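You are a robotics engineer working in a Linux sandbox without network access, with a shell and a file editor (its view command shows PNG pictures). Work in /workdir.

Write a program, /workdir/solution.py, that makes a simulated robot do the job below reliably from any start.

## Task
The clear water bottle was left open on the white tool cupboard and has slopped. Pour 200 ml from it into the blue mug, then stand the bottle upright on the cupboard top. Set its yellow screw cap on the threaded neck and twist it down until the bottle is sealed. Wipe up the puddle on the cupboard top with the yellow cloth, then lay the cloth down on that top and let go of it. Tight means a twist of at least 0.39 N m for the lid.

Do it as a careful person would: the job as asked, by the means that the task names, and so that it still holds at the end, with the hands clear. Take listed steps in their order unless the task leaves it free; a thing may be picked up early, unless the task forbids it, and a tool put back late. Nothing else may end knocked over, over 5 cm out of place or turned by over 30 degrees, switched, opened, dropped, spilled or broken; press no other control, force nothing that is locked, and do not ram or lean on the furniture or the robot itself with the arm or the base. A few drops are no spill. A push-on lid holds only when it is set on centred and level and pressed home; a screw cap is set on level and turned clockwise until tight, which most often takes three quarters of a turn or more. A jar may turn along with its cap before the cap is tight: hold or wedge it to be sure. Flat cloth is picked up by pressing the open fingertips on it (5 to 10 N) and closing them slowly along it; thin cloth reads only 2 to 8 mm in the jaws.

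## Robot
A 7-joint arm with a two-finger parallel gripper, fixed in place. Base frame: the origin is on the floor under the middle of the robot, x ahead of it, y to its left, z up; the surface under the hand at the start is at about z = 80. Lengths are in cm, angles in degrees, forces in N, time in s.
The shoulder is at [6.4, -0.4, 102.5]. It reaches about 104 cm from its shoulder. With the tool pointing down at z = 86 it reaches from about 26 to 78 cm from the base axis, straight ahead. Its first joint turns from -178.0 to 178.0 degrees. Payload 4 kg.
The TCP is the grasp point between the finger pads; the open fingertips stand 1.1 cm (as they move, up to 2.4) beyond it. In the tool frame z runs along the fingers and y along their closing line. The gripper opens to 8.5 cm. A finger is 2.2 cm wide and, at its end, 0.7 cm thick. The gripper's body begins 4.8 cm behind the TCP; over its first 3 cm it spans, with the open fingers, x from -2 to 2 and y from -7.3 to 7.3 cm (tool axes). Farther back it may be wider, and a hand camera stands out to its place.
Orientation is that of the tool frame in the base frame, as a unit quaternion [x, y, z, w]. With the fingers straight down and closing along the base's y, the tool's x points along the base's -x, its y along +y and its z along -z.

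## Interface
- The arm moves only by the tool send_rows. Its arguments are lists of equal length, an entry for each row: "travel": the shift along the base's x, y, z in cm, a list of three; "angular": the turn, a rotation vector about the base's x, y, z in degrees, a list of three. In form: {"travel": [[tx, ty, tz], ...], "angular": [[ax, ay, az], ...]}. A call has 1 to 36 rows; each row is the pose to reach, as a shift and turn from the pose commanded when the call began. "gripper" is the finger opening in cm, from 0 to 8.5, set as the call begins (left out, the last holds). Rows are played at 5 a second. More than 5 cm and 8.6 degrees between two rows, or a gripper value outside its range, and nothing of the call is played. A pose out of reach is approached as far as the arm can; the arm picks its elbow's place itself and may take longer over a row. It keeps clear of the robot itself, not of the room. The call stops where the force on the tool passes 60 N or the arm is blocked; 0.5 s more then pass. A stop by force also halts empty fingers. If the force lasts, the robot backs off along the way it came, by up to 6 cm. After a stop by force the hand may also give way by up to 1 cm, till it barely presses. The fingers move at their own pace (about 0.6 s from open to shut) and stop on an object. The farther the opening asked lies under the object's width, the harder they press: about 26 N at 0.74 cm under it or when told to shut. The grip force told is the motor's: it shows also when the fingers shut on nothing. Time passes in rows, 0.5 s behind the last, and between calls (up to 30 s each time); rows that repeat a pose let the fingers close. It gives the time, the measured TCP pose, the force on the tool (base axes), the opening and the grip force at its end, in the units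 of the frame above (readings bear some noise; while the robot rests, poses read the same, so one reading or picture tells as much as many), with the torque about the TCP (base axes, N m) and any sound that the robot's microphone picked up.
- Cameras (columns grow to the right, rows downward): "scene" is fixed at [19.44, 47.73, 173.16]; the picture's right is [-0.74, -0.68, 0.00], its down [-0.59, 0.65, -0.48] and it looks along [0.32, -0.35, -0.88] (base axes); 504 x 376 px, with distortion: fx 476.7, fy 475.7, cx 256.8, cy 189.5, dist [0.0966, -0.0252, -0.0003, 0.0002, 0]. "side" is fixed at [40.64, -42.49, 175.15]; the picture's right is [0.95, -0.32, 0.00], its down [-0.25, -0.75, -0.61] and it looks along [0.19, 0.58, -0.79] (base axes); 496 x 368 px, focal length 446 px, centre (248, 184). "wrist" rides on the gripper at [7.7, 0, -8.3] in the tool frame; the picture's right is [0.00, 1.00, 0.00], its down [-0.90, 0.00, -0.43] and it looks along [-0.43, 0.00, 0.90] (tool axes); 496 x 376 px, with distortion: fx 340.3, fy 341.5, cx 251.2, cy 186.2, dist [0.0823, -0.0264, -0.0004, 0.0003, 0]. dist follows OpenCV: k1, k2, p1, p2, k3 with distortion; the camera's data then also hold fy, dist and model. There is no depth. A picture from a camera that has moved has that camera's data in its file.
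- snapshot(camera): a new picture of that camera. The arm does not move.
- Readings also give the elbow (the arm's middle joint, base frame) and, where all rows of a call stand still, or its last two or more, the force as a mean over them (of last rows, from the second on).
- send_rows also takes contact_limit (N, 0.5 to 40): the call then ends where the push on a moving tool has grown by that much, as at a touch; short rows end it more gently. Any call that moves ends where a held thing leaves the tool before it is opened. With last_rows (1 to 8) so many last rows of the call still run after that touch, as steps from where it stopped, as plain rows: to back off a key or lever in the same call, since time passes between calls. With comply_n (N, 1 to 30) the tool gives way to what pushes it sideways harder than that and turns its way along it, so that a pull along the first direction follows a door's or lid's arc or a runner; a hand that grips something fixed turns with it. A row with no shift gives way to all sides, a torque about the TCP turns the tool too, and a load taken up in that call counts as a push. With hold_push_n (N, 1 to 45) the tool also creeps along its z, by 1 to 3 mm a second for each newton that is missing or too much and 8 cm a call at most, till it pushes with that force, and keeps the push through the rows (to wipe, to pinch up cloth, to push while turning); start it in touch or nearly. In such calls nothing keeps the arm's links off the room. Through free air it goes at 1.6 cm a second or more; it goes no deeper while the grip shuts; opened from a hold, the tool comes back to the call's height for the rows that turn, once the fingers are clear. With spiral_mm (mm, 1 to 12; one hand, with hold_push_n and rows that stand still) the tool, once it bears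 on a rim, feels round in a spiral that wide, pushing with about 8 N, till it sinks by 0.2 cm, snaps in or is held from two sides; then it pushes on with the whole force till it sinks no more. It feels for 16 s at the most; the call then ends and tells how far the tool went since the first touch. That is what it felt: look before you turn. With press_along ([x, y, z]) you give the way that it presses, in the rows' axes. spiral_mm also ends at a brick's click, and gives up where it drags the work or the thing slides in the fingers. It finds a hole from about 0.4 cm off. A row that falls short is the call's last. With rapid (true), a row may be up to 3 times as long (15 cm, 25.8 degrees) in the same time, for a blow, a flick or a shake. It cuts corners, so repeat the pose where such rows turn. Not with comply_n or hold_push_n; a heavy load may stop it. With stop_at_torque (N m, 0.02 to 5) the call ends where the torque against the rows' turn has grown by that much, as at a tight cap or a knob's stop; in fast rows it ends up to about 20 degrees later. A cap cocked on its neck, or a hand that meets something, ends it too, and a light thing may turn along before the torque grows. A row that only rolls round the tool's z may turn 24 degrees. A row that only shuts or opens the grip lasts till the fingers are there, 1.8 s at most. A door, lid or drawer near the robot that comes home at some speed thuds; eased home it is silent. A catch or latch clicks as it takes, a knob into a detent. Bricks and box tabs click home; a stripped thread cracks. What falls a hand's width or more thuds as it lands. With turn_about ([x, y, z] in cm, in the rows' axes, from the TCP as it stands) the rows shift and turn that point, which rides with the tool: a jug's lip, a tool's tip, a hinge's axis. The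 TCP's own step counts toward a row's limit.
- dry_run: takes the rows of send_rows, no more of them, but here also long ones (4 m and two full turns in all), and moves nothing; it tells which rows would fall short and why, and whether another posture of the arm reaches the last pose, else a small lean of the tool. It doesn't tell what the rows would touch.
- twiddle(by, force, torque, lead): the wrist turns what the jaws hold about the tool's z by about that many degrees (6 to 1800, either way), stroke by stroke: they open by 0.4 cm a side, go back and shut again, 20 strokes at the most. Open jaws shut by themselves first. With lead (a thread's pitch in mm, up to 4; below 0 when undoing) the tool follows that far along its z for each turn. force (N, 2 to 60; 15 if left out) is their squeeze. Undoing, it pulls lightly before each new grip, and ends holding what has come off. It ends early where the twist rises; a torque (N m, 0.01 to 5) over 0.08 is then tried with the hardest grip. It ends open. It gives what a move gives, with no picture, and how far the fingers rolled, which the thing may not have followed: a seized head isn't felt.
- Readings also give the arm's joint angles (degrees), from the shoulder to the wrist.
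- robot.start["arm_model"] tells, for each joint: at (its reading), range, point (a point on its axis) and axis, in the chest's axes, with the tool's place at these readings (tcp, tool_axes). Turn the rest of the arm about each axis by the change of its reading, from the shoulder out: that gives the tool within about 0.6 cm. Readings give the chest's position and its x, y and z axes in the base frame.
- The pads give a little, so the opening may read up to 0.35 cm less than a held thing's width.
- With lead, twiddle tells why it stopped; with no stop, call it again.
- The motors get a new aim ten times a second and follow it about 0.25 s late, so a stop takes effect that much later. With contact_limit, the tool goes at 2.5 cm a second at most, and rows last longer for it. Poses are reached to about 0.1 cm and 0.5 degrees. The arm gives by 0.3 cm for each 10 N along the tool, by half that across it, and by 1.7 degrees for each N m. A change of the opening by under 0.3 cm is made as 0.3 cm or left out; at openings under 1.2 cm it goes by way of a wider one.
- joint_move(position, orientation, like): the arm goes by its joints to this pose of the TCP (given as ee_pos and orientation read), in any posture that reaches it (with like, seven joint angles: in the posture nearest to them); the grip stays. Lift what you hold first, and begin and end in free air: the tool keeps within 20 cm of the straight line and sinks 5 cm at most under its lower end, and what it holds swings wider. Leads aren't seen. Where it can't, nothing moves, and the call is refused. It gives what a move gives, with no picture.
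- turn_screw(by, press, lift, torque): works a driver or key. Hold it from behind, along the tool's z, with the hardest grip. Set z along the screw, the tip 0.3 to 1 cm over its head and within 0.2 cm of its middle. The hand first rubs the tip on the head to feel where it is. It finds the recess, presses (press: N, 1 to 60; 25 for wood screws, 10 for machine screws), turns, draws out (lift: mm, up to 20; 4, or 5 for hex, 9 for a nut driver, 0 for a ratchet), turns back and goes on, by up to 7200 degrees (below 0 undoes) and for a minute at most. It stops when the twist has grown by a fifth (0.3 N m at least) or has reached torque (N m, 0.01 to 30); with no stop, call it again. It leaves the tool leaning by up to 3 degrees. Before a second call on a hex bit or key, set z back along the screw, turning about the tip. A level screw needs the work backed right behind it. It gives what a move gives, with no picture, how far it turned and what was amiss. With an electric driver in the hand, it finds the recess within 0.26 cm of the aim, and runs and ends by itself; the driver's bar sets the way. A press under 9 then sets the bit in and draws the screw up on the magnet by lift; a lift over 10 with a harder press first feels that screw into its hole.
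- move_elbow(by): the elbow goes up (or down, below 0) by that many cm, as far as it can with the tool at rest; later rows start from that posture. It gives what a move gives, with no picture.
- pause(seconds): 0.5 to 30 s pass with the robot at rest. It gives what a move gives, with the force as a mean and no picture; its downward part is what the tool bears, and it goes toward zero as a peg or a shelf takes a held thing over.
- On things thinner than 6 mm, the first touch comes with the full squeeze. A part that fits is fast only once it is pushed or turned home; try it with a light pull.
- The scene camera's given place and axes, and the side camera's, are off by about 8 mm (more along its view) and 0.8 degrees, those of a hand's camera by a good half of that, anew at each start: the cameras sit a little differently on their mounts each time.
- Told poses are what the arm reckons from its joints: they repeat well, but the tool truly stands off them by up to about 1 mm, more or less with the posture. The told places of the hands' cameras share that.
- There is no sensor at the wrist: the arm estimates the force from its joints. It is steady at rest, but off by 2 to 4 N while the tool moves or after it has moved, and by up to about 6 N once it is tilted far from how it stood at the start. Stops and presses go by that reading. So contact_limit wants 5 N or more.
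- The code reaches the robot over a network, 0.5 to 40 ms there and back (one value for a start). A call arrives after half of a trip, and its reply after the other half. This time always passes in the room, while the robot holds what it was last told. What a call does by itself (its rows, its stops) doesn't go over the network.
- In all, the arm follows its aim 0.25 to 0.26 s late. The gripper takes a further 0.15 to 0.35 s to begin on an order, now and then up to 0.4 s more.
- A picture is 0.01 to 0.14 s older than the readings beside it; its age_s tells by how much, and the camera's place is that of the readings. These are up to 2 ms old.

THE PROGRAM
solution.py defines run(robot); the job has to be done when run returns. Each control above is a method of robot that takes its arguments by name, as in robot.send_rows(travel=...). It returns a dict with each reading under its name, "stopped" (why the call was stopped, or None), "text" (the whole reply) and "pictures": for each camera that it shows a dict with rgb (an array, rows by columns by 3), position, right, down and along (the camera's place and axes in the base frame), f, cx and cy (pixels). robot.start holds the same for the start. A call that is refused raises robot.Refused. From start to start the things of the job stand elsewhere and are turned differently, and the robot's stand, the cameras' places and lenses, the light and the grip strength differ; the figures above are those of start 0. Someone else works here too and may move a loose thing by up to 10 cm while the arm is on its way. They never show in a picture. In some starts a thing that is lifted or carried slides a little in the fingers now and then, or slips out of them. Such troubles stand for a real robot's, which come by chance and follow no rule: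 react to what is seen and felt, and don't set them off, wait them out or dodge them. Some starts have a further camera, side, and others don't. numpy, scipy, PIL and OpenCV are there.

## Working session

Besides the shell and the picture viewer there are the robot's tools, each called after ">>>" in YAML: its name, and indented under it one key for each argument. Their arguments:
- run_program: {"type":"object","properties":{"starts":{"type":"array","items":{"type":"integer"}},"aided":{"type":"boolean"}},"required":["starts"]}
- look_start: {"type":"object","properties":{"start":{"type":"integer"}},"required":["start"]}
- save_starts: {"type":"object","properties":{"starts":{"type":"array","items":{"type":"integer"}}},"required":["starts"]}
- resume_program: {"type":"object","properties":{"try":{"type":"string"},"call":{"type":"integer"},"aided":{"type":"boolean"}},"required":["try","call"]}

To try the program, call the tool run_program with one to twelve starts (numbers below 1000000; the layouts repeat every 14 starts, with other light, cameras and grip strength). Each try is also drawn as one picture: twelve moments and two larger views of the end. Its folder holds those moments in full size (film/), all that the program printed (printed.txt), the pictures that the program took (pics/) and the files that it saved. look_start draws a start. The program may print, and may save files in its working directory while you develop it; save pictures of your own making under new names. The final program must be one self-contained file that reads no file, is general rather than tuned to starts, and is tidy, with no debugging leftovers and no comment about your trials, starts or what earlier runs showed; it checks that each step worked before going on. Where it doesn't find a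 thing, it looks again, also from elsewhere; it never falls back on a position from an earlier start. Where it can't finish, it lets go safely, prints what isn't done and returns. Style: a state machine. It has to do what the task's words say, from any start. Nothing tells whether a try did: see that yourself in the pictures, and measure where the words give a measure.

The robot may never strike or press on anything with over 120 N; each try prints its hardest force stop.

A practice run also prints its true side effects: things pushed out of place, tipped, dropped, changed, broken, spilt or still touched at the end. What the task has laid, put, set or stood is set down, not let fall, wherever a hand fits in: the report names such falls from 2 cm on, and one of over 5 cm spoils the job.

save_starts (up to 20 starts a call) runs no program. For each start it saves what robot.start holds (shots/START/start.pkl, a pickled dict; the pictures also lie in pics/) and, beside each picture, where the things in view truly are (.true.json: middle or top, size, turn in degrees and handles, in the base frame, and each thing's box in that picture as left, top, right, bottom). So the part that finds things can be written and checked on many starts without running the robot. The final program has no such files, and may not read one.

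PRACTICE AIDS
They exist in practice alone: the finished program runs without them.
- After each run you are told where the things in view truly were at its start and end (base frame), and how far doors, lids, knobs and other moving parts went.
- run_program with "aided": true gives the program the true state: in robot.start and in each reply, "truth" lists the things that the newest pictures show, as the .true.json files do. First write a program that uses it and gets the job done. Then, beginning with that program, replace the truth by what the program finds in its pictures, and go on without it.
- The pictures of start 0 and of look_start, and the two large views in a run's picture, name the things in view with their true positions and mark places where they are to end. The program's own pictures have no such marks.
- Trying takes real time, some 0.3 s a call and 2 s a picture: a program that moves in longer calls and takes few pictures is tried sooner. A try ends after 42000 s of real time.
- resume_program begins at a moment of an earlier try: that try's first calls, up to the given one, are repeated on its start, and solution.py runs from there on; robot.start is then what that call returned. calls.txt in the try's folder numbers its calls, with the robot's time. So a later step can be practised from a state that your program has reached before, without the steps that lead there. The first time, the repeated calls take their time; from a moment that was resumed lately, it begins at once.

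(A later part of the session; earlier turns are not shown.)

```bash
cd /workdir; cat src/p1_core.py
```

```text
"""Pour 200 ml into the mug, seal the bottle and wipe up the puddle.

The job is a state machine (class Job). Each state looks, plans, acts, checks
the outcome and names the next state. Lengths are in cm, angles in degrees.

The bottle is too light to resist the twist that seals it. So once the cap is
run down, the hand tilts the bottle by its cap and wedges its foot into the
corner between the wall and the parts cabinet for the last part of the turn.
"""
from collections import Counter, namedtuple
from contextlib import suppress
from functools import partial
from itertools import product
from operator import itemgetter

import cv2
import numpy as np
from scipy.ndimage import map_coordinates
from scipy.optimize import least_squares
from scipy.spatial.transform import Rotation

UP = np.array([0.0, 0.0, 1.0])
TOP = 80.0  # height of the cupboard top
LEAN_BACK = 16.0  # of the upper arm at most, because of the mast behind it

# The furniture, from the middle of the top: u to the right, v to the wall, h up.
HALF_WIDTH, HALF_DEPTH, WALL = 40.0, 20.0, 21.1
CABINET_LEFT, CABINET_RIGHT, CABINET_FRONT, CABINET_HEIGHT = -5.0, 35.0, 3.25, 29.2

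# The things of the job.
BOTTLE_HEIGHT, BOTTLE_RADIUS, FOOT_RADIUS, LIP_RADIUS = 21.3, 3.05, 2.5, 1.1
BORE_HEIGHTS = [0.3, 0.9, 13.8, 15.1, 17.0, 18.6, 19.2, BOTTLE_HEIGHT]
BORE_RADII = [2.5, 2.95, 2.95, 2.48, 1.78, 1.2, 1.1, 1.08]  # of the bottle's inside at those heights
GRASP_HEIGHT = 9.5  # of the TCP on the bottle
CAP_HEIGHT, CAP_RADIUS = 1.3, 1.6
CAP_SEAT = 20.4  # height of the cap's lower edge once it is screwed down
MUG_HEIGHT, MUG_RADIUS, MUG_BORE, MUG_FLOOR = 9.5, 3.85, 3.45, 0.5
TAPE_HEIGHT, TAPE_RADIUS = 2.5, 5.6

TARGET_ML = 200.0
TIGHT_NM = 0.39


class Stuck(Exception):
    """The job cannot go on."""


# ------------------------------------------------------------------ geometry

def unit(vector):
    return np.asarray(vector, float) / np.linalg.norm(vector)


def rotation(axis, degrees):
    """Rotation matrix about an axis; a stack of them for several angles."""
    return Rotation.from_rotvec(np.multiply.outer(np.radians(degrees), unit(axis))).as_matrix()


def turn_between(first, second):
    """Rotation vector, in degrees, that takes one set of axes to another."""
    return Rotation.from_matrix(second @ first.T).as_rotvec(degrees=True)


def direction(heading, pitch=0.0):
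    """Unit vector with a heading about the vertical and a pitch below level."""
    heading, pitch = np.radians([heading, pitch])
    return np.array([np.cos(heading) * np.cos(pitch), np.sin(heading) * np.cos(pitch), -np.sin(pitch)])


def heading_of(vector):
    return np.degrees(np.arctan2(vector[1], vector[0]))


def pointing(heading, pitch):
    """Axes with z along that direction and x, the camera's side, on top."""
    x, z = direction(heading, pitch - 90), direction(heading, pitch)
    return np.column_stack([x, np.cross(z, x), z])


def at_height(point, height):
    """The point above or below this one at a height over the cupboard top."""
    return np.array([point[0], point[1], TOP + height])


def apart(first, second):
    """Level distance between two points."""
    return np.hypot(first[0] - second[0], first[1] - second[1])


def circle(centre, radius, count=48):
    angle = np.linspace(0, 2 * np.pi, count, endpoint=False)
    return centre + radius * np.column_stack([np.cos(angle), np.sin(angle), 0 * angle])


def cylinder(foot, radius, high, low=0.0):
    """Points on both rims of an upright cylinder."""
    return np.vstack([circle(at_height(foot, height), radius) for height in (low, high)])


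def area_of(outline):
    return cv2.contourArea(outline[:, :2].astype(np.float32))


def middle_of(outline):
    moments = cv2.moments(outline[:, :2].astype(np.float32))
    return np.array([moments["m10"] / moments["m00"], moments["m01"] / moments["m00"], TOP])


class Pose(namedtuple("Pose", "p R")):
    """A place and a set of axes in the base frame."""

    def moved(self, shift):
        return Pose(self.p + shift, self.R)

    def turned(self, axis, degrees, about):
        turn = rotation(axis, degrees)
        return Pose(about + turn @ (self.p - about), turn @ self.R)

    def backed(self, distance):
        """The pose drawn back along the level part of its z."""
        return self.moved(-distance * direction(heading_of(self.R[:, 2])))

    def raised_to(self, height):
        return Pose(at_height(self.p, height), self.R)

    @property
    def height(self):
        return self.p[2] - TOP

    def to_base(self, points):
        return np.asarray(points, float) @ self.R.T + self.p

    def to_local(self, points):
        return (np.asarray(points, float) - self.p) @ self.R


def through(poses, step=3.0, turn_step=7.5):
    """Rows that lead from the first pose through the others in bounded steps."""
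    rows = []
    for start, goal in zip(poses, poses[1:]):
        shift, turn = goal.p - start.p, turn_between(start.R, goal.R)
        count = int(np.ceil(max(np.linalg.norm(shift) / step, np.linalg.norm(turn) / turn_step, 1)))
        parts = np.arange(1, count + 1) / count
        turns = Rotation.from_rotvec(np.outer(parts, turn), degrees=True).as_matrix()
        rows += [Pose(start.p + part * shift, each @ start.R) for part, each in zip(parts, turns)]
    return rows


def dense(poses):
    return [poses[0], *through(poses)]


def arc(pose, axis, degrees, about, step=7.5):
    """Rows that turn a pose about an axis through a point."""
    count = int(np.ceil(abs(degrees) / step))
    return [pose.turned(axis, degrees * i / count, about) for i in range(1, count + 1)]


# ------------------------------------------------------- the arm and the room

class Kinematics:
    """The arm's joints, both ways; the inverse keeps the elbow up."""

    def __init__(self, start):
        model = start["arm_model"]
        chest = Pose(np.array(start["chest position"]), np.array(start["chest axes"]).T)
        self.limits = np.array(model["range"])
        self.at = np.array(model["at"])
        self.points = chest.to_base(model["point"])
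        self.axes = np.array(model["axis"]) @ chest.R.T
        self.tool = Pose(chest.to_base(model["tcp"]), chest.R @ np.array(model["tool_axes"]).T)
        (tcp,), (self.straight,), (points,) = self.forward(np.zeros((1, 7)))
        self.shoulder = np.array([*points[0, :2], points[1, 2]])
        self.upper, self.fore, self.hand = np.diff([points[1, 2], points[3, 2], points[5, 2], tcp[2]])

    def forward(self, joints):
        """TCP, tool axes and the joints' places for each row of joint angles."""
        axes, shift, points = np.eye(3), np.zeros((len(joints), 3)), []
        for point, axis, change in zip(self.points, self.axes, (joints - self.at).T):
            points.append(axes @ point + shift)
            axes = axes @ rotation(axis, change)
            shift = points[-1] - axes @ point
        return axes @ self.tool.p + shift, axes @ self.tool.R, np.stack(points, 1)

    def pose(self, joints):
        (tcp,), (axes,), _ = self.forward(joints[None])
        return Pose(tcp, axes)

    def inverse(self, path, bend):
        """Joint angles along a path, with the wrist bent one way (1) or the other (-1)."""
        axes = np.array([pose.R for pose in path])
        x, y, z = (np.array([pose.p for pose in path]) - self.hand * axes[:, :, 2] - self.shoulder).T
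        out, swing = np.hypot(x, y), np.arctan2(y, x)
        cosine = (out * out + z * z - self.upper ** 2 - self.fore ** 2) / (2 * self.upper * self.fore)
        elbow = np.arccos(np.clip(cosine, -1, 1))
        lift = np.arctan2(out, z) - np.arctan2(self.fore * np.sin(elbow), self.upper + self.fore * np.cos(elbow))
        forearm = Rotation.from_euler("ZY", np.column_stack([swing, lift + elbow])).as_matrix()
        wrist = forearm.transpose(0, 2, 1) @ axes @ self.straight.T
        twist = np.unwrap(-np.arctan2(bend * wrist[:, 1, 2], bend * wrist[:, 0, 2]))
        roll = np.unwrap(-np.arctan2(bend * wrist[:, 2, 1], -bend * wrist[:, 2, 0]))
        flex = bend * np.arccos(np.clip(wrist[:, 2, 2], -1, 1))
        return np.degrees(np.column_stack([swing, lift, 0 * swing, elbow, twist, flex, roll]))


def fingertip(opening):
    """How far the fingertips stand beyond the TCP."""
    return np.interp(opening, [0, 3.2, 5.2, 6.5, 8.5], [2.4, 2.3, 2.05, 1.75, 1.1])


def hand_balls(opening):
    """Balls (x, y, z, radius in the tool frame) round the fingers, and round the rest of the hand."""
    half, tip = opening / 2, fingertip(opening)
    fingers = [(x, side * (half + 0.35), tip - 0.4, 0.45) for x in (-0.7, 0.7) for side in (-1, 1)]
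    fingers += [(0, side * (half + 0.7), tip - 3.3, 1.2) for side in (-1, 1)]
    body = [(0, side * (3.3 + 0.45 * half), -6.0, 2.1) for side in (-1, 1)]
    body += [(0, 0, z, 4.4) for z in (-9.5, -14, -19, -25, -31)]
    body += [(8.4, 0, -10.2, 2.9), (5.5, 2.2, -19, 3.2), (5.5, -2.2, -19, 3.2)]
    return np.array(fingers), np.array(body)


class Room:
    """Where the cupboard stands and where the things on it were last seen."""

    def __init__(self):
        self.frame = None
        self.places = {}  # name -> middle of the thing's foot
        self.handle = None  # heading of the mug's handle
        self.outlines = {}  # name -> polygon on the top, for the cloth and the puddle

    @property
    def ahead(self):
        """Heading towards the wall."""
        return heading_of(self.frame.R[:, 1])

    def point(self, u, v, h=0.0):
        return self.frame.to_base([u, v, h])

    def place_of(self, name):
        """Where a thing was last seen, or None."""
        return middle_of(self.outlines[name]) if name in self.outlines else self.places.get(name)

    def on_top(self, point, margin=0.0):
        u, v, _ = self.frame.to_local(point)
        return min(HALF_WIDTH - abs(u), HALF_DEPTH - abs(v)) > margin

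    def cylinders(self):
        """The standing things as (name, foot, radius, height)."""
        sizes = dict(bottle=[(BOTTLE_RADIUS, 15.0), (1.9, BOTTLE_HEIGHT + 0.5)], cap=[(CAP_RADIUS, CAP_HEIGHT)],
                     mug=[(MUG_RADIUS, MUG_HEIGHT)], tape=[(TAPE_RADIUS, TAPE_HEIGHT)])
        found = [(name, foot, *size) for name, foot in self.places.items() for size in sizes[name]]
        if "mug" in self.places and self.handle is not None:
            found += [("mug", self.places["mug"] + out * direction(self.handle), 1.3, height)
                      for out, height in ((4.8, 8.7), (6.6, 7.8))]
        return found

    def distance(self, points, skip=()):
        """Distance from each point to the nearest obstacle that is not skipped."""
        local = self.frame.to_local(points)
        nearest = WALL - local[..., 1]
        boxes = [("top", (-HALF_WIDTH, -HALF_DEPTH - 2, -TOP), (HALF_WIDTH, WALL, 0)),
                 ("cabinet", (CABINET_LEFT, CABINET_FRONT, 0), (CABINET_RIGHT, WALL, CABINET_HEIGHT)),
                 ("handles", (CABINET_LEFT + 2, CABINET_FRONT - 1.6, 4), (CABINET_RIGHT, WALL, CABINET_HEIGHT - 3)),
                 ("brackets", (CABINET_LEFT + 3, WALL - 9, 0), (CABINET_RIGHT, WALL, CABINET_HEIGHT + 9)),
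                 ("peg rail", (-58, WALL - 10, 60.5), (-5, WALL, 70))]
        for name, low, high in boxes:
            if name not in skip:
                beyond = np.maximum(np.maximum(low - local, local - high), 0)
                nearest = np.minimum(nearest, np.linalg.norm(beyond, axis=-1))
        for name, foot, radius, height in self.cylinders():
            if name not in skip:
                offset = points - foot
                out = np.maximum(np.linalg.norm(offset[..., :2], axis=-1) - radius, 0)
                nearest = np.minimum(nearest, np.hypot(out, np.maximum(offset[..., 2] - height, 0)))
        return nearest

    def free_radius(self, point, skip=()):
        """Radius of the bare, dry patch of the top round a point."""
        u, v, _ = self.frame.to_local(point)
        gaps = [HALF_WIDTH - abs(u), HALF_DEPTH - abs(v), self.distance(at_height(point, 1.0), ("top", *skip))]
        gaps += [-cv2.pointPolygonTest(outline[:, :2].astype(np.float32), (point[0], point[1]), True)
                 for name, outline in self.outlines.items() if name not in skip]
        return min(gaps)

    def in_sight(self, eye, target):
        """Whether the furniture leaves the line between two points free."""
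        line = eye + np.outer(np.linspace(0, 0.93, 40), target - eye)
        return self.distance(line, ("top", "brackets", *self.places)).min() > 0


Plan = namedtuple("Plan", "cost joints path detail")


class Planner:
    """Rates paths of the tool by their room to the obstacles and to the joints' limits."""

    def __init__(self, kinematics, room):
        self.kinematics, self.room = kinematics, room

    def clearances(self, joints, opening, skip=(), load=None):
        """Least distance to the room of the fingers with their load, and of the rest."""
        tcp, axes, points = self.kinematics.forward(joints)

        def gap(balls, ignored):
            centres = tcp[:, None] + balls[:, :3] @ axes.transpose(0, 2, 1)
            return (self.room.distance(centres, ignored) - balls[:, 3]).min()

        fingers, body = hand_balls(opening)
        if load is not None:
            fingers = np.vstack([fingers, load])
        forearm = np.stack([points[:, 5] + part * (points[:, 3] - points[:, 5]) for part in (0.3, 0.6, 1)], 1)
        rest = min(gap(body, skip), self.room.distance(forearm).min() - 5.3)
        return gap(fingers, ("top", *skip)), rest

    def rate(self, path, opening, skip=(), load=None, bends=(1, -1), penalty=0.0, detail=None):
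        """The path as a Plan with its better wrist bend, or None if it cannot be driven."""
        plans = []
        for bend in bends:
            joints = self.kinematics.inverse(path, bend)
            low, high = self.kinematics.limits.T
            spare = np.minimum(joints - low, high - joints).min(0)
            slack = [*((spare - [5, 5, 5, 5, 15, 5, 15]) / [20, 15, 20, 15, 40, 15, 40]),
                     (joints[:, 1].min() + LEAN_BACK) / 8, (joints[:, 3].min() - 18) / 20,
                     (np.abs(joints[:, 5]).min() - 10) / 20]
            if min(slack) > 0:
                fingers, rest = self.clearances(joints, opening, skip, load)
                slack += [fingers / 1.5, (rest - 0.3) / 2.5]
            if min(slack) > 0:
                shortfall = np.maximum(1 - np.array(slack), 0)
                cost = (shortfall ** 2).sum() + (shortfall[-2:] ** 4).sum() * 3 + np.abs(joints[0, 4]) / 900
                plans.append(Plan(cost + penalty, joints[0], path, detail))
        return best(plans)

    def joint_route(self, start, goal, opening):
        """Postures between which the joints can run straight, with the arm drawn in where needed."""
        def drawn_in(joints, lift, elbow):
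            return np.array([joints[0], lift, 0, elbow, *joints[4:]])

        def room_on(route):
            joints = np.vstack([np.linspace(a, b, 25) for a, b in zip(route, route[1:])])
            lowest = self.kinematics.forward(joints)[0][:, 2].min() - TOP
            return min(*self.clearances(joints, opening), lowest - 3.0)

        routes = [[start, goal]]
        for arm in product((-10, 0, 10, 20, 30, 40), (70, 85, 100, 115, 130)):
            routes += [[start, drawn_in(start + part * (goal - start), *arm), goal] for part in (0.3, 0.5, 0.7)]
            routes += [[start, drawn_in(start, *arm), drawn_in(goal, *arm), goal]]
        routes.sort(key=lambda route: np.abs(np.diff(route, axis=0)[:, :4]).sum() + 10 * len(route))
        wanted = min(3.0, 0.8 * room_on([start, start]), 0.8 * room_on([goal, goal]))
        route = next((route for route in routes if room_on(route) >= wanted), None) or max(routes, key=room_on)
        if room_on(route) < min(wanted, 0.5) - 0.3:
            raise Stuck("the arm finds no free way")
        return [each for a, b in zip(route, route[1:]) for each in self._legs(a, b)]

    def _legs(self, start, goal):
        """Splits a joint move until the tool keeps near its straight line in each part."""
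        tcp = self.kinematics.forward(np.linspace(start, goal, 15))[0]
        bulge = np.linalg.norm(tcp - np.linspace(tcp[0], tcp[-1], 15), axis=1).max()
        if bulge < 12 and tcp[:, 2].min() > min(tcp[0, 2], tcp[-1, 2]) - 2.5:
            return [goal]
        middle = (start + goal) / 2
        return self._legs(start, middle) + self._legs(middle, goal)


def best(plans):
    return min((plan for plan in plans if plan), key=lambda plan: plan.cost, default=None)


class Arm:
    """The robot's controls in terms of poses, and its latest readings."""

    def __init__(self, robot):
        self.robot = robot
        self._note(robot.start)

    def _note(self, reply):
        self.pose = Pose(np.array(reply["ee_pos"], float), Rotation.from_quat(reply["orientation"]).as_matrix())
        self.joints = np.array(reply["joint angles"], float)
        self.force = np.array(reply.get("mean force", reply["force"]), float)
        self.torque = np.array(reply["wrist_torque"], float)
        self.width, self.squeeze = reply["grip_width"], reply["grasp_force"]
        self.time, self.stopped = reply["time"], reply["stopped"]

    @property
    def bend(self):
        return 1 if self.joints[5] >= 0 else -1

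    def play(self, path, **options):
        """Plays the poses as rows; False if the robot stopped on the way."""
        rows = through([self.pose, *path], 4.0, 8.0)
        calls = int(np.ceil(len(rows) / 36))
        for index in np.array_split(np.arange(len(rows)), calls):
            self._note(self.robot.send_rows(
                travel=[(rows[i].p - self.pose.p).tolist() for i in index],
                angular=[turn_between(self.pose.R, rows[i].R).tolist() for i in index], **options))
            if self.stopped:
                return False
        return True

    def move(self, *goals, step=2.5, **options):
        """Goes straight through the poses; False if the robot stopped on the way."""
        return self.play(through([self.pose, *goals], step), **options)

    def settle_at(self, goal, within=0.12):
        """Takes out what is left between the tool and a pose nearby."""
        if np.linalg.norm(goal.p - self.pose.p) > within:
            self.play([goal, goal])

    def touch(self, shift, limit=6.0, step=0.25):
        """Goes by that shift at most; True if it met something."""
        return not self.move(self.pose.moved(shift), step=step, contact_limit=limit)

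    def press(self, newtons, along, path=None, rows=6, **options):
        """Pushes that hard along a direction, standing still or following a path."""
        return self.play(path or [self.pose] * rows, hold_push_n=newtons, press_along=along.tolist(), **options)

    def grip(self, opening, rows=4):
        self.play([self.pose] * rows, gripper=opening)

    def rest(self, seconds=0.5):
        self._note(self.robot.pause(seconds=seconds))

    def swing(self, pose, joints):
        """Goes to a pose by the joints, in the posture given."""
        self._note(self.robot.joint_move(position=pose.p.tolist(), like=joints.tolist(),
                                         orientation=Rotation.from_matrix(pose.R).as_quat().tolist()))
        if not self.stopped and np.linalg.norm(pose.p - self.pose.p) > 0.3:
            self.rest()
        return not self.stopped
```

```bash
cd /workdir; cat src/p2_vision.py
```

```text
from p1_core import *


# -------------------------------------------------------------------- seeing

class View:
    """A picture with its camera (x right, y down, z along) and its colours."""

    def __init__(self, picture):
        axes = np.column_stack([picture["right"], picture["down"], picture["along"]])
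        self.told = Pose(np.array(picture["position"], float), Rotation.from_matrix(axes).as_matrix())
        self.camera = self.told
        self.lens = np.array([[picture["f"], 0, picture["cx"]],
                              [0, picture.get("fy", picture["f"]), picture["cy"]], [0, 0, 1]], float)
        self.distortion = np.array(picture.get("dist", np.zeros(5)), float)
        rgb = np.asarray(picture["rgb"], np.float32) + 4
        grey = rgb[(rgb.min(2) > 0.7 * rgb.max(2)) & (rgb.min(2) > 60) & (rgb.max(2) < 254)]
        cast = np.median(grey / grey.mean(1, keepdims=True), axis=0) if len(grey) > 500 else np.ones(3)
        self.rgb = rgb / cast.astype(np.float32)
        red, green, blue = self.rgb.transpose(2, 0, 1)
        brightest = np.maximum(self.rgb.max(2), 45)
        self.yellow = np.clip(((np.minimum(red, green) - blue) / brightest - 0.2) / 0.25, 0, 1)
        self.blue = np.clip(((blue - np.maximum(red, 0.7 * green)) / brightest - 0.25) / 0.25, 0, 1)
        self.light = np.log(self.rgb.mean(2))
        self.tint = np.log((green + blue) / (2 * red))  # water is a little blue-green
        self.clear = np.ones(red.shape, np.float32)  # 0 where the hand is in the way
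        self.found = {}  # name -> place of each thing that shows

    def project(self, points):
        """Pixels of points in the base frame; far outside for what is beside or behind the camera."""
        x, y, z = np.moveaxis(self.camera.to_local(points), -1, 0)
        outside = np.hypot(x, y) > 1.3 * z
        x, y = x / np.maximum(z, 1e-6), y / np.maximum(z, 1e-6)
        k1, k2, p1, p2, k3 = self.distortion
        r2 = np.minimum(x * x + y * y, 2.0)
        gain = 1 + r2 * (k1 + r2 * (k2 + r2 * k3))
        column = x * gain + 2 * p1 * x * y + p2 * (r2 + 2 * x * x)
        row = y * gain + 2 * p2 * x * y + p1 * (r2 + 2 * y * y)
        pixels = np.stack([column, row], -1) * np.diag(self.lens)[:2] + self.lens[:2, 2]
        return np.where(outside[..., None], np.clip(pixels * 3, -3000, 3000) - (z <= 0)[..., None] * 9000, pixels)

    def slopes(self, pixels):
        """Rays through pixels in the camera's axes, each with z = 1."""
        flat = cv2.undistortPoints(np.array(pixels, float).reshape(-1, 1, 2), self.lens, self.distortion)[:, 0]
        return np.column_stack([flat, np.ones(len(flat))])

    def on_level(self, pixels, height):
        """Where the rays through pixels meet a level above the cupboard top."""
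        rays = self.slopes(pixels) @ self.camera.R.T
        return self.camera.p + rays * ((TOP + height - self.camera.p[2]) / rays[:, 2:])

    def sample(self, image, points):
        """An image's values at a table of points, NaN where they do not show."""
        pixels = self.project(points).astype(np.float32)
        return cv2.remap(np.where(self.clear > 0, image, np.float32(np.nan)), pixels[..., 0], pixels[..., 1],
                         cv2.INTER_LINEAR, borderValue=np.nan)

    def paint(self, points):
        """Mask of the convex body with these corners."""
        mask = np.zeros(self.clear.shape, np.uint8)
        hull = cv2.convexHull(np.round(self.project(points) * 16).astype(np.int32))
        return cv2.fillConvexPoly(mask, hull, 255, cv2.LINE_AA, 4).astype(np.float32) / 255

    def hide_fingers(self, tool, opening):
        half, tip = opening / 2, fingertip(opening)
        for side in (-1, 1):
            corners = [(x * wide, side * (half + y), z) for x in (-1, 1)
                       for wide, z, out in ((1.5, tip + 0.3, 1.2), (1.7, -1.5, 2.4), (2.2, -3.0, 2.8))
                       for y in (-0.35, out)]
            self.clear[self.paint(tool.to_base(corners)) > 0] = 0


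# Round things: colour, radius, heights of the coloured part's foot and top, radius of the
# opening on top, and the least fit at which the thing counts as seen.
Shape = namedtuple("Shape", "colour radius low high mouth least")
SHAPES = dict(
    cap=Shape("yellow", CAP_RADIUS - 0.03, 0.0, CAP_HEIGHT - 0.05, 0.0, 0.45),
    bottle=Shape("yellow", 1.55, 19.6, 20.05, 1.3, 0.15),  # the ring round its neck
    mug=Shape("blue", MUG_RADIUS, 0.2, MUG_HEIGHT, 3.6, 0.3),
    tape=Shape("blue", TAPE_RADIUS, 0.0, TAPE_HEIGHT, 4.1, 0.3))
CAPPED = Shape("yellow", CAP_RADIUS - 0.03, 19.6, CAP_SEAT + CAP_HEIGHT - 0.05, 0.0, 0.45)


def match_shape(view, shape, foot):
    """Slides a round thing's outline over its colour; gives how well it fits and where its foot is."""
    middle = (shape.low + shape.high) / 2
    colour = getattr(view, shape.colour) * view.clear
    for reach in (0.8, 0.25, 0.1):
        anchor = view.project(at_height(foot, middle))
        size = view.lens[0, 0] * shape.radius / np.linalg.norm(at_height(foot, middle) - view.camera.p)
        ends = cylinder(foot, shape.radius, shape.high, shape.low)
        body = view.paint(ends)
        if not 3 < size < 150 or body.sum() < 20:
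            return 0.0, foot
        coloured = body * (1 - view.paint(circle(at_height(foot, shape.high), shape.mouth)) * (shape.mouth > 0))
        width = 2 * int(max(2, size / 4)) + 1
        around = cv2.dilate(body, cv2.getStructuringElement(cv2.MORPH_ELLIPSE, (width, width))) - coloured
        x, y, w, h = cv2.boundingRect(np.uint8(coloured + around > 0))
        pad = int(max(3, reach * size))
        window = np.pad(colour, pad)[y:y + h + 2 * pad, x:x + w + 2 * pad]
        fits = cv2.matchTemplate(cv2.GaussianBlur(window, (0, 0), 1.2),
                                 (coloured - around)[y:y + h, x:x + w], cv2.TM_CCORR)
        foot = at_height(view.on_level(anchor + peak(fits) - pad, middle)[0], 0)
    pixels = view.project(ends)
    whole = (pixels > 1).all() and (pixels < np.array(colour.shape[::-1]) - 2).all()
    if not whole or (coloured * view.clear).sum() < 0.93 * coloured.sum():
        return 0.0, foot
    return (colour * coloured).sum() / coloured.sum() - 1.5 * (colour * around).sum() / around.sum(), foot


def peak(scores):
    """Column and row of the highest score, to a fraction of a cell."""
    row, column = np.array(np.unravel_index(scores[1:-1, 1:-1].argmax(), np.subtract(scores.shape, 2))) + 1
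    lines = scores[row, column - 1:column + 2], scores[row - 1:row + 2, column]
    return np.array([column, row]) + [np.clip((c - a) / max(4 * b - 2 * a - 2 * c, 1e-6), -1, 1) for a, b, c in lines]


def refine(scores, guess, steps, reach=4):
    """The best of ever finer grids round a guess, and its score."""
    grid = np.array(list(product(range(-reach, reach + 1), repeat=len(guess))), float)
    for step in steps:
        guesses = guess + grid * step
        found = scores(guesses)
        guess = guesses[found.argmax()]
    return guess, found.max()


def blobs(mask, least):
    """Outlines of a mask's patches of at least so many pixels, the largest first."""
    outlines, _ = cv2.findContours(np.uint8(mask), cv2.RETR_EXTERNAL, cv2.CHAIN_APPROX_NONE)
    sized = [(cv2.contourArea(cv2.convexHull(outline)), outline[:, 0]) for outline in outlines]
    return [outline for area, outline in sorted(sized, key=lambda pair: -pair[0]) if area >= least]


def furniture_marks(gap):
    """Pairs of points on the furniture, so far apart, of which the first looks darker than the second."""
    left, right, front, high = CABINET_LEFT, CABINET_RIGHT, CABINET_FRONT, CABINET_HEIGHT
    pairs = []

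    def add(start, end, count, dark, bright):
        pairs.extend((point + dark, point + bright) for point in np.linspace(start, end, count))

    half = gap / 2
    for side in (-1, 1):
        add((side * HALF_WIDTH, -17, 0), (side * HALF_WIDTH, 10, 0), 7, (side * half, 0, 0), (-side * half, 0, 0))
    add((-37, HALF_DEPTH, 0), (left - 2, HALF_DEPTH, 0), 16, (0, min(half, 1), 0), (0, -half, 0))
    drawers = (right - left - 1.3) / 4, (high - 0.5) / 3
    if gap > 1.5:
        add((-37, -HALF_DEPTH - 2, 0), (37, -HALF_DEPTH - 2, 0), 16, (0, -half, 0), (0, half, 0))
        add((left + 2, front, 0), (right - 2, front, 0), 12, (0, 0, 3.5), (0, -gap, 0))
        add((left + 2, front, high), (right - 2, front, high), 12, (0, 0, -4.5), (0, gap, 0))
        for u, out in ((left, -1), (right, 1)):
            add((u, front, 4), (u, front, high - 5), 8, (-3 * out, 0, 0), (half * out, 0, 0))
        for column, row in product(range(4), range(3)):
            u, h = left + 0.65 + (column + 0.5) * drawers[0], row * drawers[1]
            add((u, front, h), (u, front, h), 1, (0, -0.8, 5.3), (0, 0, 7.6))
        return np.array(pairs)
    for side in (-1, 1):
        add((-37, -HALF_DEPTH - 0.15, 0), (37, -HALF_DEPTH - 0.15, 0), 24, (0, 0, 0), (0, side * gap, 0))
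        for column, row in product(range(5), range(3)):
            u, h = left + 0.65 + column * drawers[0], row * drawers[1]
            if 0 <= column + side / 2 <= 4:
                add((u, front, h + 1.8), (u, front, h + 4.2), 2, (side * gap, 0, 0), (0, 0, 0))
        for column, row in product(range(4), range(4)):
            u, h = left + 0.65 + (column + 0.5) * drawers[0], 0.25 + row * drawers[1]
            if 0 <= row + side / 2 <= 3:
                add((u - 3.6, front, h), (u + 3.6, front, h), 2, (0, 0, side * gap), (0, 0, 0))
    return np.array(pairs)


def frame_at(place):
    """The cupboard's frame for a place given as (x, y, heading)."""
    return Pose(at_height(place, 0), rotation(UP, place[2]))


def furniture_scores(views, marks, blur, places):
    """How well the furniture's marks show for each of its places (x, y, heading)."""
    total = np.zeros(len(places))
    for view in views:
        light = cv2.GaussianBlur(view.light, (0, 0), blur)
        for index in np.array_split(np.arange(len(places)), len(places) // 1500 + 1):
            points = marks.reshape(-1, 3) @ rotation(UP, places[index, 2]).transpose(0, 2, 1)
            points += np.column_stack([places[index, :2], np.full(len(index), TOP)])[:, None]
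            seen = view.sample(light, points)
            total[index] += np.nansum(np.tanh((seen[:, 1::2] - seen[:, ::2]) / 0.25), axis=1)
    return total / len(marks)


def refine_furniture(views, place, stages):
    """Narrows the furniture's place down in stages of (gap of the marks, step, blur); gives it with its score."""
    for gap, step, blur in stages:
        scores = partial(furniture_scores, views, furniture_marks(gap), blur)
        place, score = refine(scores, place, [step * np.array([1, 1, 1.6])], 3)
    return place, score


def search_furniture(views, cloth):
    """The furniture's place, given a point on its top and that its front faces the robot."""
    u, v, heading = np.array(list(product(np.arange(-34, 35, 2.0), np.arange(-14, 15, 2.0), range(0, 360, 4)))).T
    turns = rotation(UP, heading)
    middles = cloth - u[:, None] * turns[:, :, 0] - v[:, None] * turns[:, :, 1]
    facing = (middles[:, :2] * turns[:, :2, 1]).sum(1) > HALF_DEPTH + 10
    places = np.column_stack([middles[:, :2], heading])[facing]
    scores = furniture_scores(views, furniture_marks(4.0), 3.0, places)
    refined = [refine_furniture(views, places[i], [(2.0, 0.6, 1.5)]) for i in np.argsort(-scores)[:12]]
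    return max(refined, key=itemgetter(1))[0]


def water_edge(view, middles, radii, mouth=None):
    """How clearly the edge of a water surface shows, for each middle and radius that it may have."""
    ring = circle(np.zeros(3), 1.0, 60)
    inner, outer = (middles[:, None] + (radii[:, None, None] + beyond) * ring for beyond in (-0.15, 0.15))
    tint = cv2.GaussianBlur(view.tint, (0, 0), 1.2)
    steps = np.tanh((view.sample(tint, inner) - view.sample(tint, outer)) / 0.08)
    if mouth is not None:
        steps *= view.sample(mouth, outer)
    return np.nansum(steps, axis=1) / len(ring)


def wet_patches(view, room, cell=0.25):
    """Outlines of the patches on the top that are darker and bluer than the paint round them."""
    u, v = np.meshgrid(np.arange(1.5 - HALF_WIDTH, HALF_WIDTH - 1.5, cell),
                       np.arange(0.7 - HALF_DEPTH, HALF_DEPTH - 2, cell))
    points = room.frame.to_base(np.stack([u, v, 0 * u], -1))
    cabinet = list(product((CABINET_LEFT - 1, CABINET_RIGHT + 1), (CABINET_FRONT - 2, WALL), (0, CABINET_HEIGHT)))
    hidden = view.paint(room.frame.to_base(cabinet)) + cv2.dilate(view.yellow + view.blue, np.ones((7, 7)))
    for _, foot, radius, height in room.cylinders():
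        hidden += view.paint(cylinder(foot, radius + 0.6, height))
    bare = view.sample(hidden, points) < 0.1
    if bare.sum() * cell ** 2 < 100:
        return []
    wet = bare
    for image, least in ((-view.light, 0.04), (view.tint, 0.02)):
        values = view.sample(cv2.GaussianBlur(image, (0, 0), 1.5), points)
        values = np.where(bare, values - np.median(values[bare]), 0) / least
        paint = cv2.medianBlur(np.uint8(np.clip(128 + 10 * values, 0, 255)), int(9 / cell) * 2 + 1)
        wet = wet & (values - (paint - 128.0) / 10 > 1)
    wet = cv2.morphologyEx(np.uint8(wet), cv2.MORPH_OPEN, np.ones((4, 4)))
    return [points[outline[:, 1], outline[:, 0]] for outline in blobs(wet, 1.5 / cell ** 2)]
```

```bash
cd /workdir; cat src/p3_eyes.py
```

```text
from p2_vision import *


class Eyes:
    """Takes pictures and keeps the room up to date. The sightings of things that
    stand still also tell how the hand camera really sits on its mount."""

    def __init__(self, robot, arm, room):
        self.robot, self.arm, self.room = robot, arm, room
        self.shapes = dict(SHAPES)
        self.fixed = {name: View(picture) for name, picture in robot.start["pictures"].items() if name != "wrist"}
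        self.known_blue = dict.fromkeys(self.fixed, False)
        self.learn_blue()
        self.error = np.zeros(6)  # shift and turn of the hand camera, in its own axes
        self.views = []
        self.tracks = []  # one for each stay of a thing at one place
        self.current = {}  # name -> its present track
        first = self._hand_view(robot.start["pictures"]["wrist"])
        self.mount = Pose(arm.pose.to_local(first.told.p), arm.pose.R.T @ first.told.R)

    def _hand_view(self, picture):
        view = View(picture)
        view.camera = self._corrected(view.told, self.error)
        view.hide_fingers(self.arm.pose, self.arm.width)
        self.views.append(view)
        return view

    @staticmethod
    def _corrected(told, error):
        return Pose(told.to_base(error[:3]), told.R @ Rotation.from_rotvec(error[3:], degrees=True).as_matrix())

    def pose_for(self, target, heading, pitch, distance, roll=0.0):
        """Tool pose from which the camera sees a target a little above the picture's middle."""
        along = direction(heading, pitch)
        x, y, z = pointing(heading, pitch + 6).T
        axes = rotation(along, roll) @ np.column_stack([y, -x, z]) @ self.mount.R.T
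        return Pose(target - distance * along - axes @ self.mount.p, axes)

    def snap(self):
        return self._hand_view(self.robot.snapshot(camera="wrist")["pictures"]["wrist"])

    def look(self, skip=()):
        """Takes a picture with the hand camera and notes the things in it."""
        view = self.snap()
        self.note(view, skip)
        return view

    def note(self, view, skip=()):
        """Enters what a picture shows; a thing that is off its old line of sight has been moved."""
        for name, foot in self._round_things(view, skip).items():
            shape, track = self.shapes[name], self.current.get(name)
            anchor = at_height(foot, (shape.low + shape.high) / 2)
            ray = anchor - view.camera.p
            if not track or np.linalg.norm(np.cross(track["anchor"] - anchor, unit(ray))) > 0.4 + np.linalg.norm(ray) / 50:
                track = self.current[name] = dict(anchor=anchor, sightings=[])
                self.tracks.append(track)
            track["sightings"].append((view.told, unit(ray @ view.camera.R)))
            view.found[name] = foot
        self._adjust()
        if "mug" in view.found:
            self._note_handle(view)
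        self._note_cloth(view)
        self._note_puddle(view)

    def forget(self, name):
        """Drops what is known of a thing's place."""
        for table in (self.current, self.room.places, self.room.outlines):
            table.pop(name, None)

    def _round_things(self, view, skip):
        matches = []
        for colour in ("yellow", "blue"):
            for outline in blobs(getattr(view, colour) * view.clear > 0.4, 25)[:8]:
                centre = (outline.min(0) + outline.max(0)) / 2
                for name, shape in self.shapes.items():
                    if shape.colour != colour or name in skip:
                        continue
                    guess = view.on_level(centre, (shape.low + shape.high) / 2)[0]
                    depth = view.camera.to_local(guess)[2]
                    width = np.ptp(outline, axis=0).max() * depth / view.lens[0, 0] / (2 * shape.radius)
                    if 0.6 < width < 2.2 and self.room.on_top(guess, -4.0):
                        matches.append((*match_shape(view, shape, guess), name, centre))
        things, used = {}, []
        for fit, foot, name, centre in sorted(matches, key=lambda match: -match[0]):
            if fit > self.shapes[name].least and name not in things and not any(centre is other for other in used):
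                things[name] = foot
                used.append(centre)
        return things

    def _adjust(self):
        """Fits the camera's mounting error and the things' places to all sightings."""
        if not self.tracks:
            return
        index, told, rays = zip(*[(i, told, ray) for i, track in enumerate(self.tracks)
                                  for told, ray in track["sightings"]])
        eyes, axes = np.array([pose.p for pose in told]), np.array([pose.R for pose in told])
        anchors = np.array([track["anchor"] for track in self.tracks])

        def misses(guess):
            anchors[:, :2] = guess[6:].reshape(-1, 2)
            offsets = np.einsum("nij,ni->nj", axes, anchors[list(index)] - eyes) - guess[:3]
            offsets = offsets @ Rotation.from_rotvec(guess[3:6], degrees=True).as_matrix()
            noise = 0.04 + 0.0015 * offsets[:, 2:]
            return np.concatenate([(np.cross(offsets, rays) / noise).ravel(), guess[:3] / 0.4, guess[3:6] / 0.4])

        fit = least_squares(misses, np.concatenate([self.error, anchors[:, :2].ravel()]), loss="soft_l1", f_scale=2)
        self.error = fit.x[:6]
        for track, place in zip(self.tracks, fit.x[6:].reshape(-1, 2)):
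            track["anchor"][:2] = place
        for view in self.views:
            view.camera = self._corrected(view.told, self.error)
        self.room.places.update({name: at_height(track["anchor"], 0) for name, track in self.current.items()})

    def _note_handle(self, view):
        """Votes for the heading of the mug's handle: blue beside the mug's own outline."""
        foot = self.room.places["mug"]
        body = view.paint(cylinder(foot, MUG_RADIUS + 0.4, MUG_HEIGHT))
        headings = np.arange(0, 360, 10)
        bow = [(5.0, 8.0), (6.2, 7.6), (7.1, 6.4), (7.2, 5.0), (6.5, 3.6), (5.2, 2.7)]
        points = np.array([[at_height(foot + out * direction(heading), h) for out, h in bow] for heading in headings])
        votes = np.nansum(view.sample((view.blue - 0.5) * (1 - body), points), axis=1)
        track = self.current["mug"]
        track["votes"] = track.get("votes", 0) + votes + (np.roll(votes, 1) + np.roll(votes, -1)) / 2
        self.room.handle = headings[track["votes"].argmax()]

    def _note_cloth(self, view):
        """Takes the cloth's outline from a picture that shows all of it."""
        outlines = blobs(view.yellow * view.clear > 0.5, 1500)
        if outlines:
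            inner = cv2.erode(view.clear, np.ones((5, 5)), borderValue=0)
            outline = view.on_level(cv2.approxPolyDP(outlines[0], 1.5, True)[:, 0], 0.4)
            if (len(outline) > 2 and area_of(outline) > 50 and self.room.on_top(middle_of(outline))
                    and inner[outlines[0][:, 1], outlines[0][:, 0]].mean() > 0.93):
                self.room.outlines["cloth"] = outline
                view.found["cloth"] = middle_of(outline)

    def _note_puddle(self, view):
        """Keeps the largest wet patch seen, as a picture may show only a part of it."""
        patches = wet_patches(view, self.room)
        if patches:
            self.room.outlines["puddle"] = max(patches[0], self.room.outlines.get("puddle", patches[0]), key=area_of)
            view.found["puddle"] = middle_of(patches[0])

    def guess_cupboard(self):
        """Places the cupboard roughly, starting from the cloth on it; False if no picture shows the cloth."""
        views = [*self.fixed.values(), *self.views]
        outlines = [view.on_level(outline, 0.4) for view in views for outline in blobs(view.yellow > 0.5, 400)[:1]]
        outlines = [outline for outline in outlines if 100 < area_of(outline) < 900]
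        if not outlines:
            return False
        self.room.outlines["cloth"] = max(outlines, key=area_of)
        self.room.frame = frame_at(search_furniture(views, middle_of(self.room.outlines["cloth"])))
        return True

    def fit_cupboard(self):
        """Places the cupboard closely, from the hand camera's pictures; gives how well it fits."""
        stages = [(4.0, 1.0, 4.0), (2.0, 0.5, 2.5), (0.9, 0.3, 1.5), (0.7, 0.12, 1.0), (0.7, 0.04, 1.0)]
        place, fit = refine_furniture(self.views, np.array([*self.room.frame.p[:2], self.room.ahead - 90]), stages)
        self.room.frame = frame_at(place)
        return fit

    def renew_fixed(self):
        """Takes new pictures with the fixed cameras."""
        self.fixed = {name: View(self.robot.snapshot(camera=name)["pictures"][name]) for name in self.fixed}

    def learn_blue(self):
        """Notes where the fixed cameras' pictures show blue while the mug's place is known."""
        for name, view in self.fixed.items():
            self.known_blue[name] |= cv2.dilate(view.blue, np.ones((5, 5))) > 0.25

    def mug_has_moved(self):
        """Whether a fixed camera now shows blue near the mug where there was none before."""
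        self.renew_fixed()
        mug, shares = self.room.places["mug"], []
        for name, view in self.fixed.items():
            new = (view.blue > 0.6) * ~self.known_blue[name] * view.paint(cylinder(mug, 15.0, MUG_HEIGHT))
            shares.append(new.sum() / max(view.paint(cylinder(mug, MUG_RADIUS, MUG_HEIGHT)).sum(), 100))
        return max(shares, default=0.0) > 0.04

    def water_in_hand(self):
        """The middle of the water's surface in the bottle that is held, or None if it does not show."""
        view, tool = self.snap(), self.arm.pose
        axes = np.array([UP, np.cross(tool.R[:, 1], UP), tool.R[:, 1]])

        def scores(offsets):
            bore = np.interp(GRASP_HEIGHT + offsets[:, 0], BORE_HEIGHTS, BORE_RADII)
            return water_edge(view, tool.p + offsets @ axes, bore - 0.05)

        steps = np.array([[0.15, 0.3, 0.06], [0.04, 0.07, 0.03]])
        offset, score = max((refine(scores, np.array([up, 0, 0]), steps) for up in range(-5, 8)), key=itemgetter(1))
        return tool.p + offset @ axes if score > 0.4 else None

    @staticmethod
    def water_in_mug(view):
        """What the mug holds, in ml, by the water's edge on its far wall."""
        foot, levels = view.found["mug"], np.arange(MUG_FLOOR, MUG_HEIGHT - 0.7, 0.02)
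        mouth = view.paint(circle(at_height(foot, MUG_HEIGHT), MUG_BORE - 0.1))
        scores = water_edge(view, foot + np.outer(levels, UP), np.full(len(levels), MUG_BORE - 0.15), mouth)
        weights = np.maximum(scores - 0.7 * scores.max(), 0)
        if scores.max() < 0.08:
            return 0.0
        return np.pi * MUG_BORE ** 2 * (np.average(levels, weights=weights) - MUG_FLOOR)

    def yellow_patch(self, points):
        """Takes a picture and gives the yellow that shows within a body's outline."""
        view = self.snap()
        return view.yellow * view.paint(points)


# ------------------------------------------------------------------- pouring

def bottle_volume(level, tilt=0.0):
    """Water (ml) under a level, taken from the middle of the foot, in a bottle tilted so far."""
    height, slice_ = np.linspace(BORE_HEIGHTS[0], BOTTLE_HEIGHT, 210, retstep=True)
    radius, tilt = np.interp(height, BORE_HEIGHTS, BORE_RADII), np.radians(max(tilt, 1.0))
    cut = np.clip((np.asarray(level)[..., None] - height * np.cos(tilt)) / np.sin(tilt) / radius, -1, 1)
    return (radius ** 2 * (np.pi - np.arccos(cut) + cut * np.sqrt(1 - cut * cut))).sum(-1) * slice_


class Flow:
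    """Reckons how much has run out of the bottle.

    It follows many guesses of the first fill and of the true tilt through a model of
    the flow over the lip, and weighs them by how the bottle gets lighter. The force
    reading is steady only while the arm rests, so each rest has an offset of its own.
    """
    DISCHARGE = 0.62
    LAG = 0.25  # seconds, of the arm behind its rows
    ROW = 0.2  # seconds
    ON, BACK = 4.0, 5.0  # degrees a row

    def __init__(self, fill, doubt):
        volumes, heads = np.arange(561.0), np.linspace(0, 8, 161)
        across, strip = np.linspace(0, 2 * BORE_RADII[-1], 40, retstep=True)
        widths = 2 * np.sqrt(np.maximum(across * (2 * BORE_RADII[-1] - across), 0))
        self.table = np.zeros((121, len(volumes)))  # ml a second, by tilt and content
        for tilt in range(30, 121):
            sine, cosine = np.sin(np.radians(tilt)), np.cos(np.radians(tilt))
            speeds = np.sqrt(2 * 981 * np.maximum(heads[:, None] - across * sine, 0))
            held = bottle_volume(BOTTLE_HEIGHT * cosine - BORE_RADII[-1] * sine + heads, tilt)
            self.table[tilt] = np.interp(volumes, held, self.DISCHARGE * speeds @ widths * strip)
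        fills, self.skews = np.array(list(product(np.linspace(-3, 3, 41), np.linspace(-2, 2, 17)))).T
        self.misfit = fills ** 2 + (self.skews / 0.7) ** 2
        self.first = np.clip(fill + doubt * fills, 0, 550)
        self.left = self.first.copy()
        self.time, self.tilt, self.rests = 0.0, 0.0, []

    def _mean(self, values):
        misfit = self.misfit + sum(np.var(rest, axis=0) * len(rest) / 2.0 ** 2 for rest in self.rests if rest)
        return np.average(values, weights=np.exp((misfit.min() - misfit) / 2))

    @property
    def poured(self):
        return self._mean(self.first - self.left)

    def _drain(self, left, seconds, tilt_at):
        """What is left after that time, with the tilt given for each moment of it."""
        count = int(seconds / 0.04) + 1
        for moment in (np.arange(count) + 0.5) * seconds / count:
            cells = np.broadcast_arrays(tilt_at(moment), left)
            left = left - seconds / count * map_coordinates(self.table, cells, order=1, mode="nearest")
        return left

    def turned(self, rows, tilt, time):
        """Notes a call that turned the bottle to this tilt over its last rows, and ended then."""
        end = time - self.time - 0.5 + self.LAG
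        self.left = self._drain(self.left, time - self.time, lambda moment: self.skews + np.interp(
            moment, [end - rows * self.ROW, end], [self.tilt, tilt]))
        self.time, self.tilt = time, tilt
        self.rests.append([])

    def weighed(self, upward_force, time):
        """Notes the mean force over a short rest that ended then."""
        middle = self._drain(self.left, time - 0.25 - self.time, lambda _: self.tilt + self.skews)
        self.rests[-1].append(upward_force / 0.00981 + middle)
        self.left, self.time = self._drain(middle, 0.25, lambda _: self.tilt + self.skews), time

    def outcomes(self, further, waits):
        """Totals poured if the bottle is turned on by these angles, kept there so long and turned back."""
        further, waits = np.broadcast_arrays(np.atleast_1d(further), waits)
        turning = np.ceil(further / self.ON) * self.ROW
        start, back = self.tilt + self._mean(self.skews), self.LAG + turning + waits

        def tilt_at(moment):
            return (start + further * np.clip((moment - self.LAG) / np.maximum(turning, 1e-6), 0, 1)
                    - np.maximum(moment - back, 0) * self.BACK / self.ROW)

        return self._mean(self.first) - self._drain(self._mean(self.left), back.max() + 1.0, tilt_at)

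    def safe_tilt(self):
        """A tilt at which no water reaches the lip yet."""
        return min(np.flatnonzero(self.table[:, int(self.left.max())])[0] - 6.0, 78.0)
```

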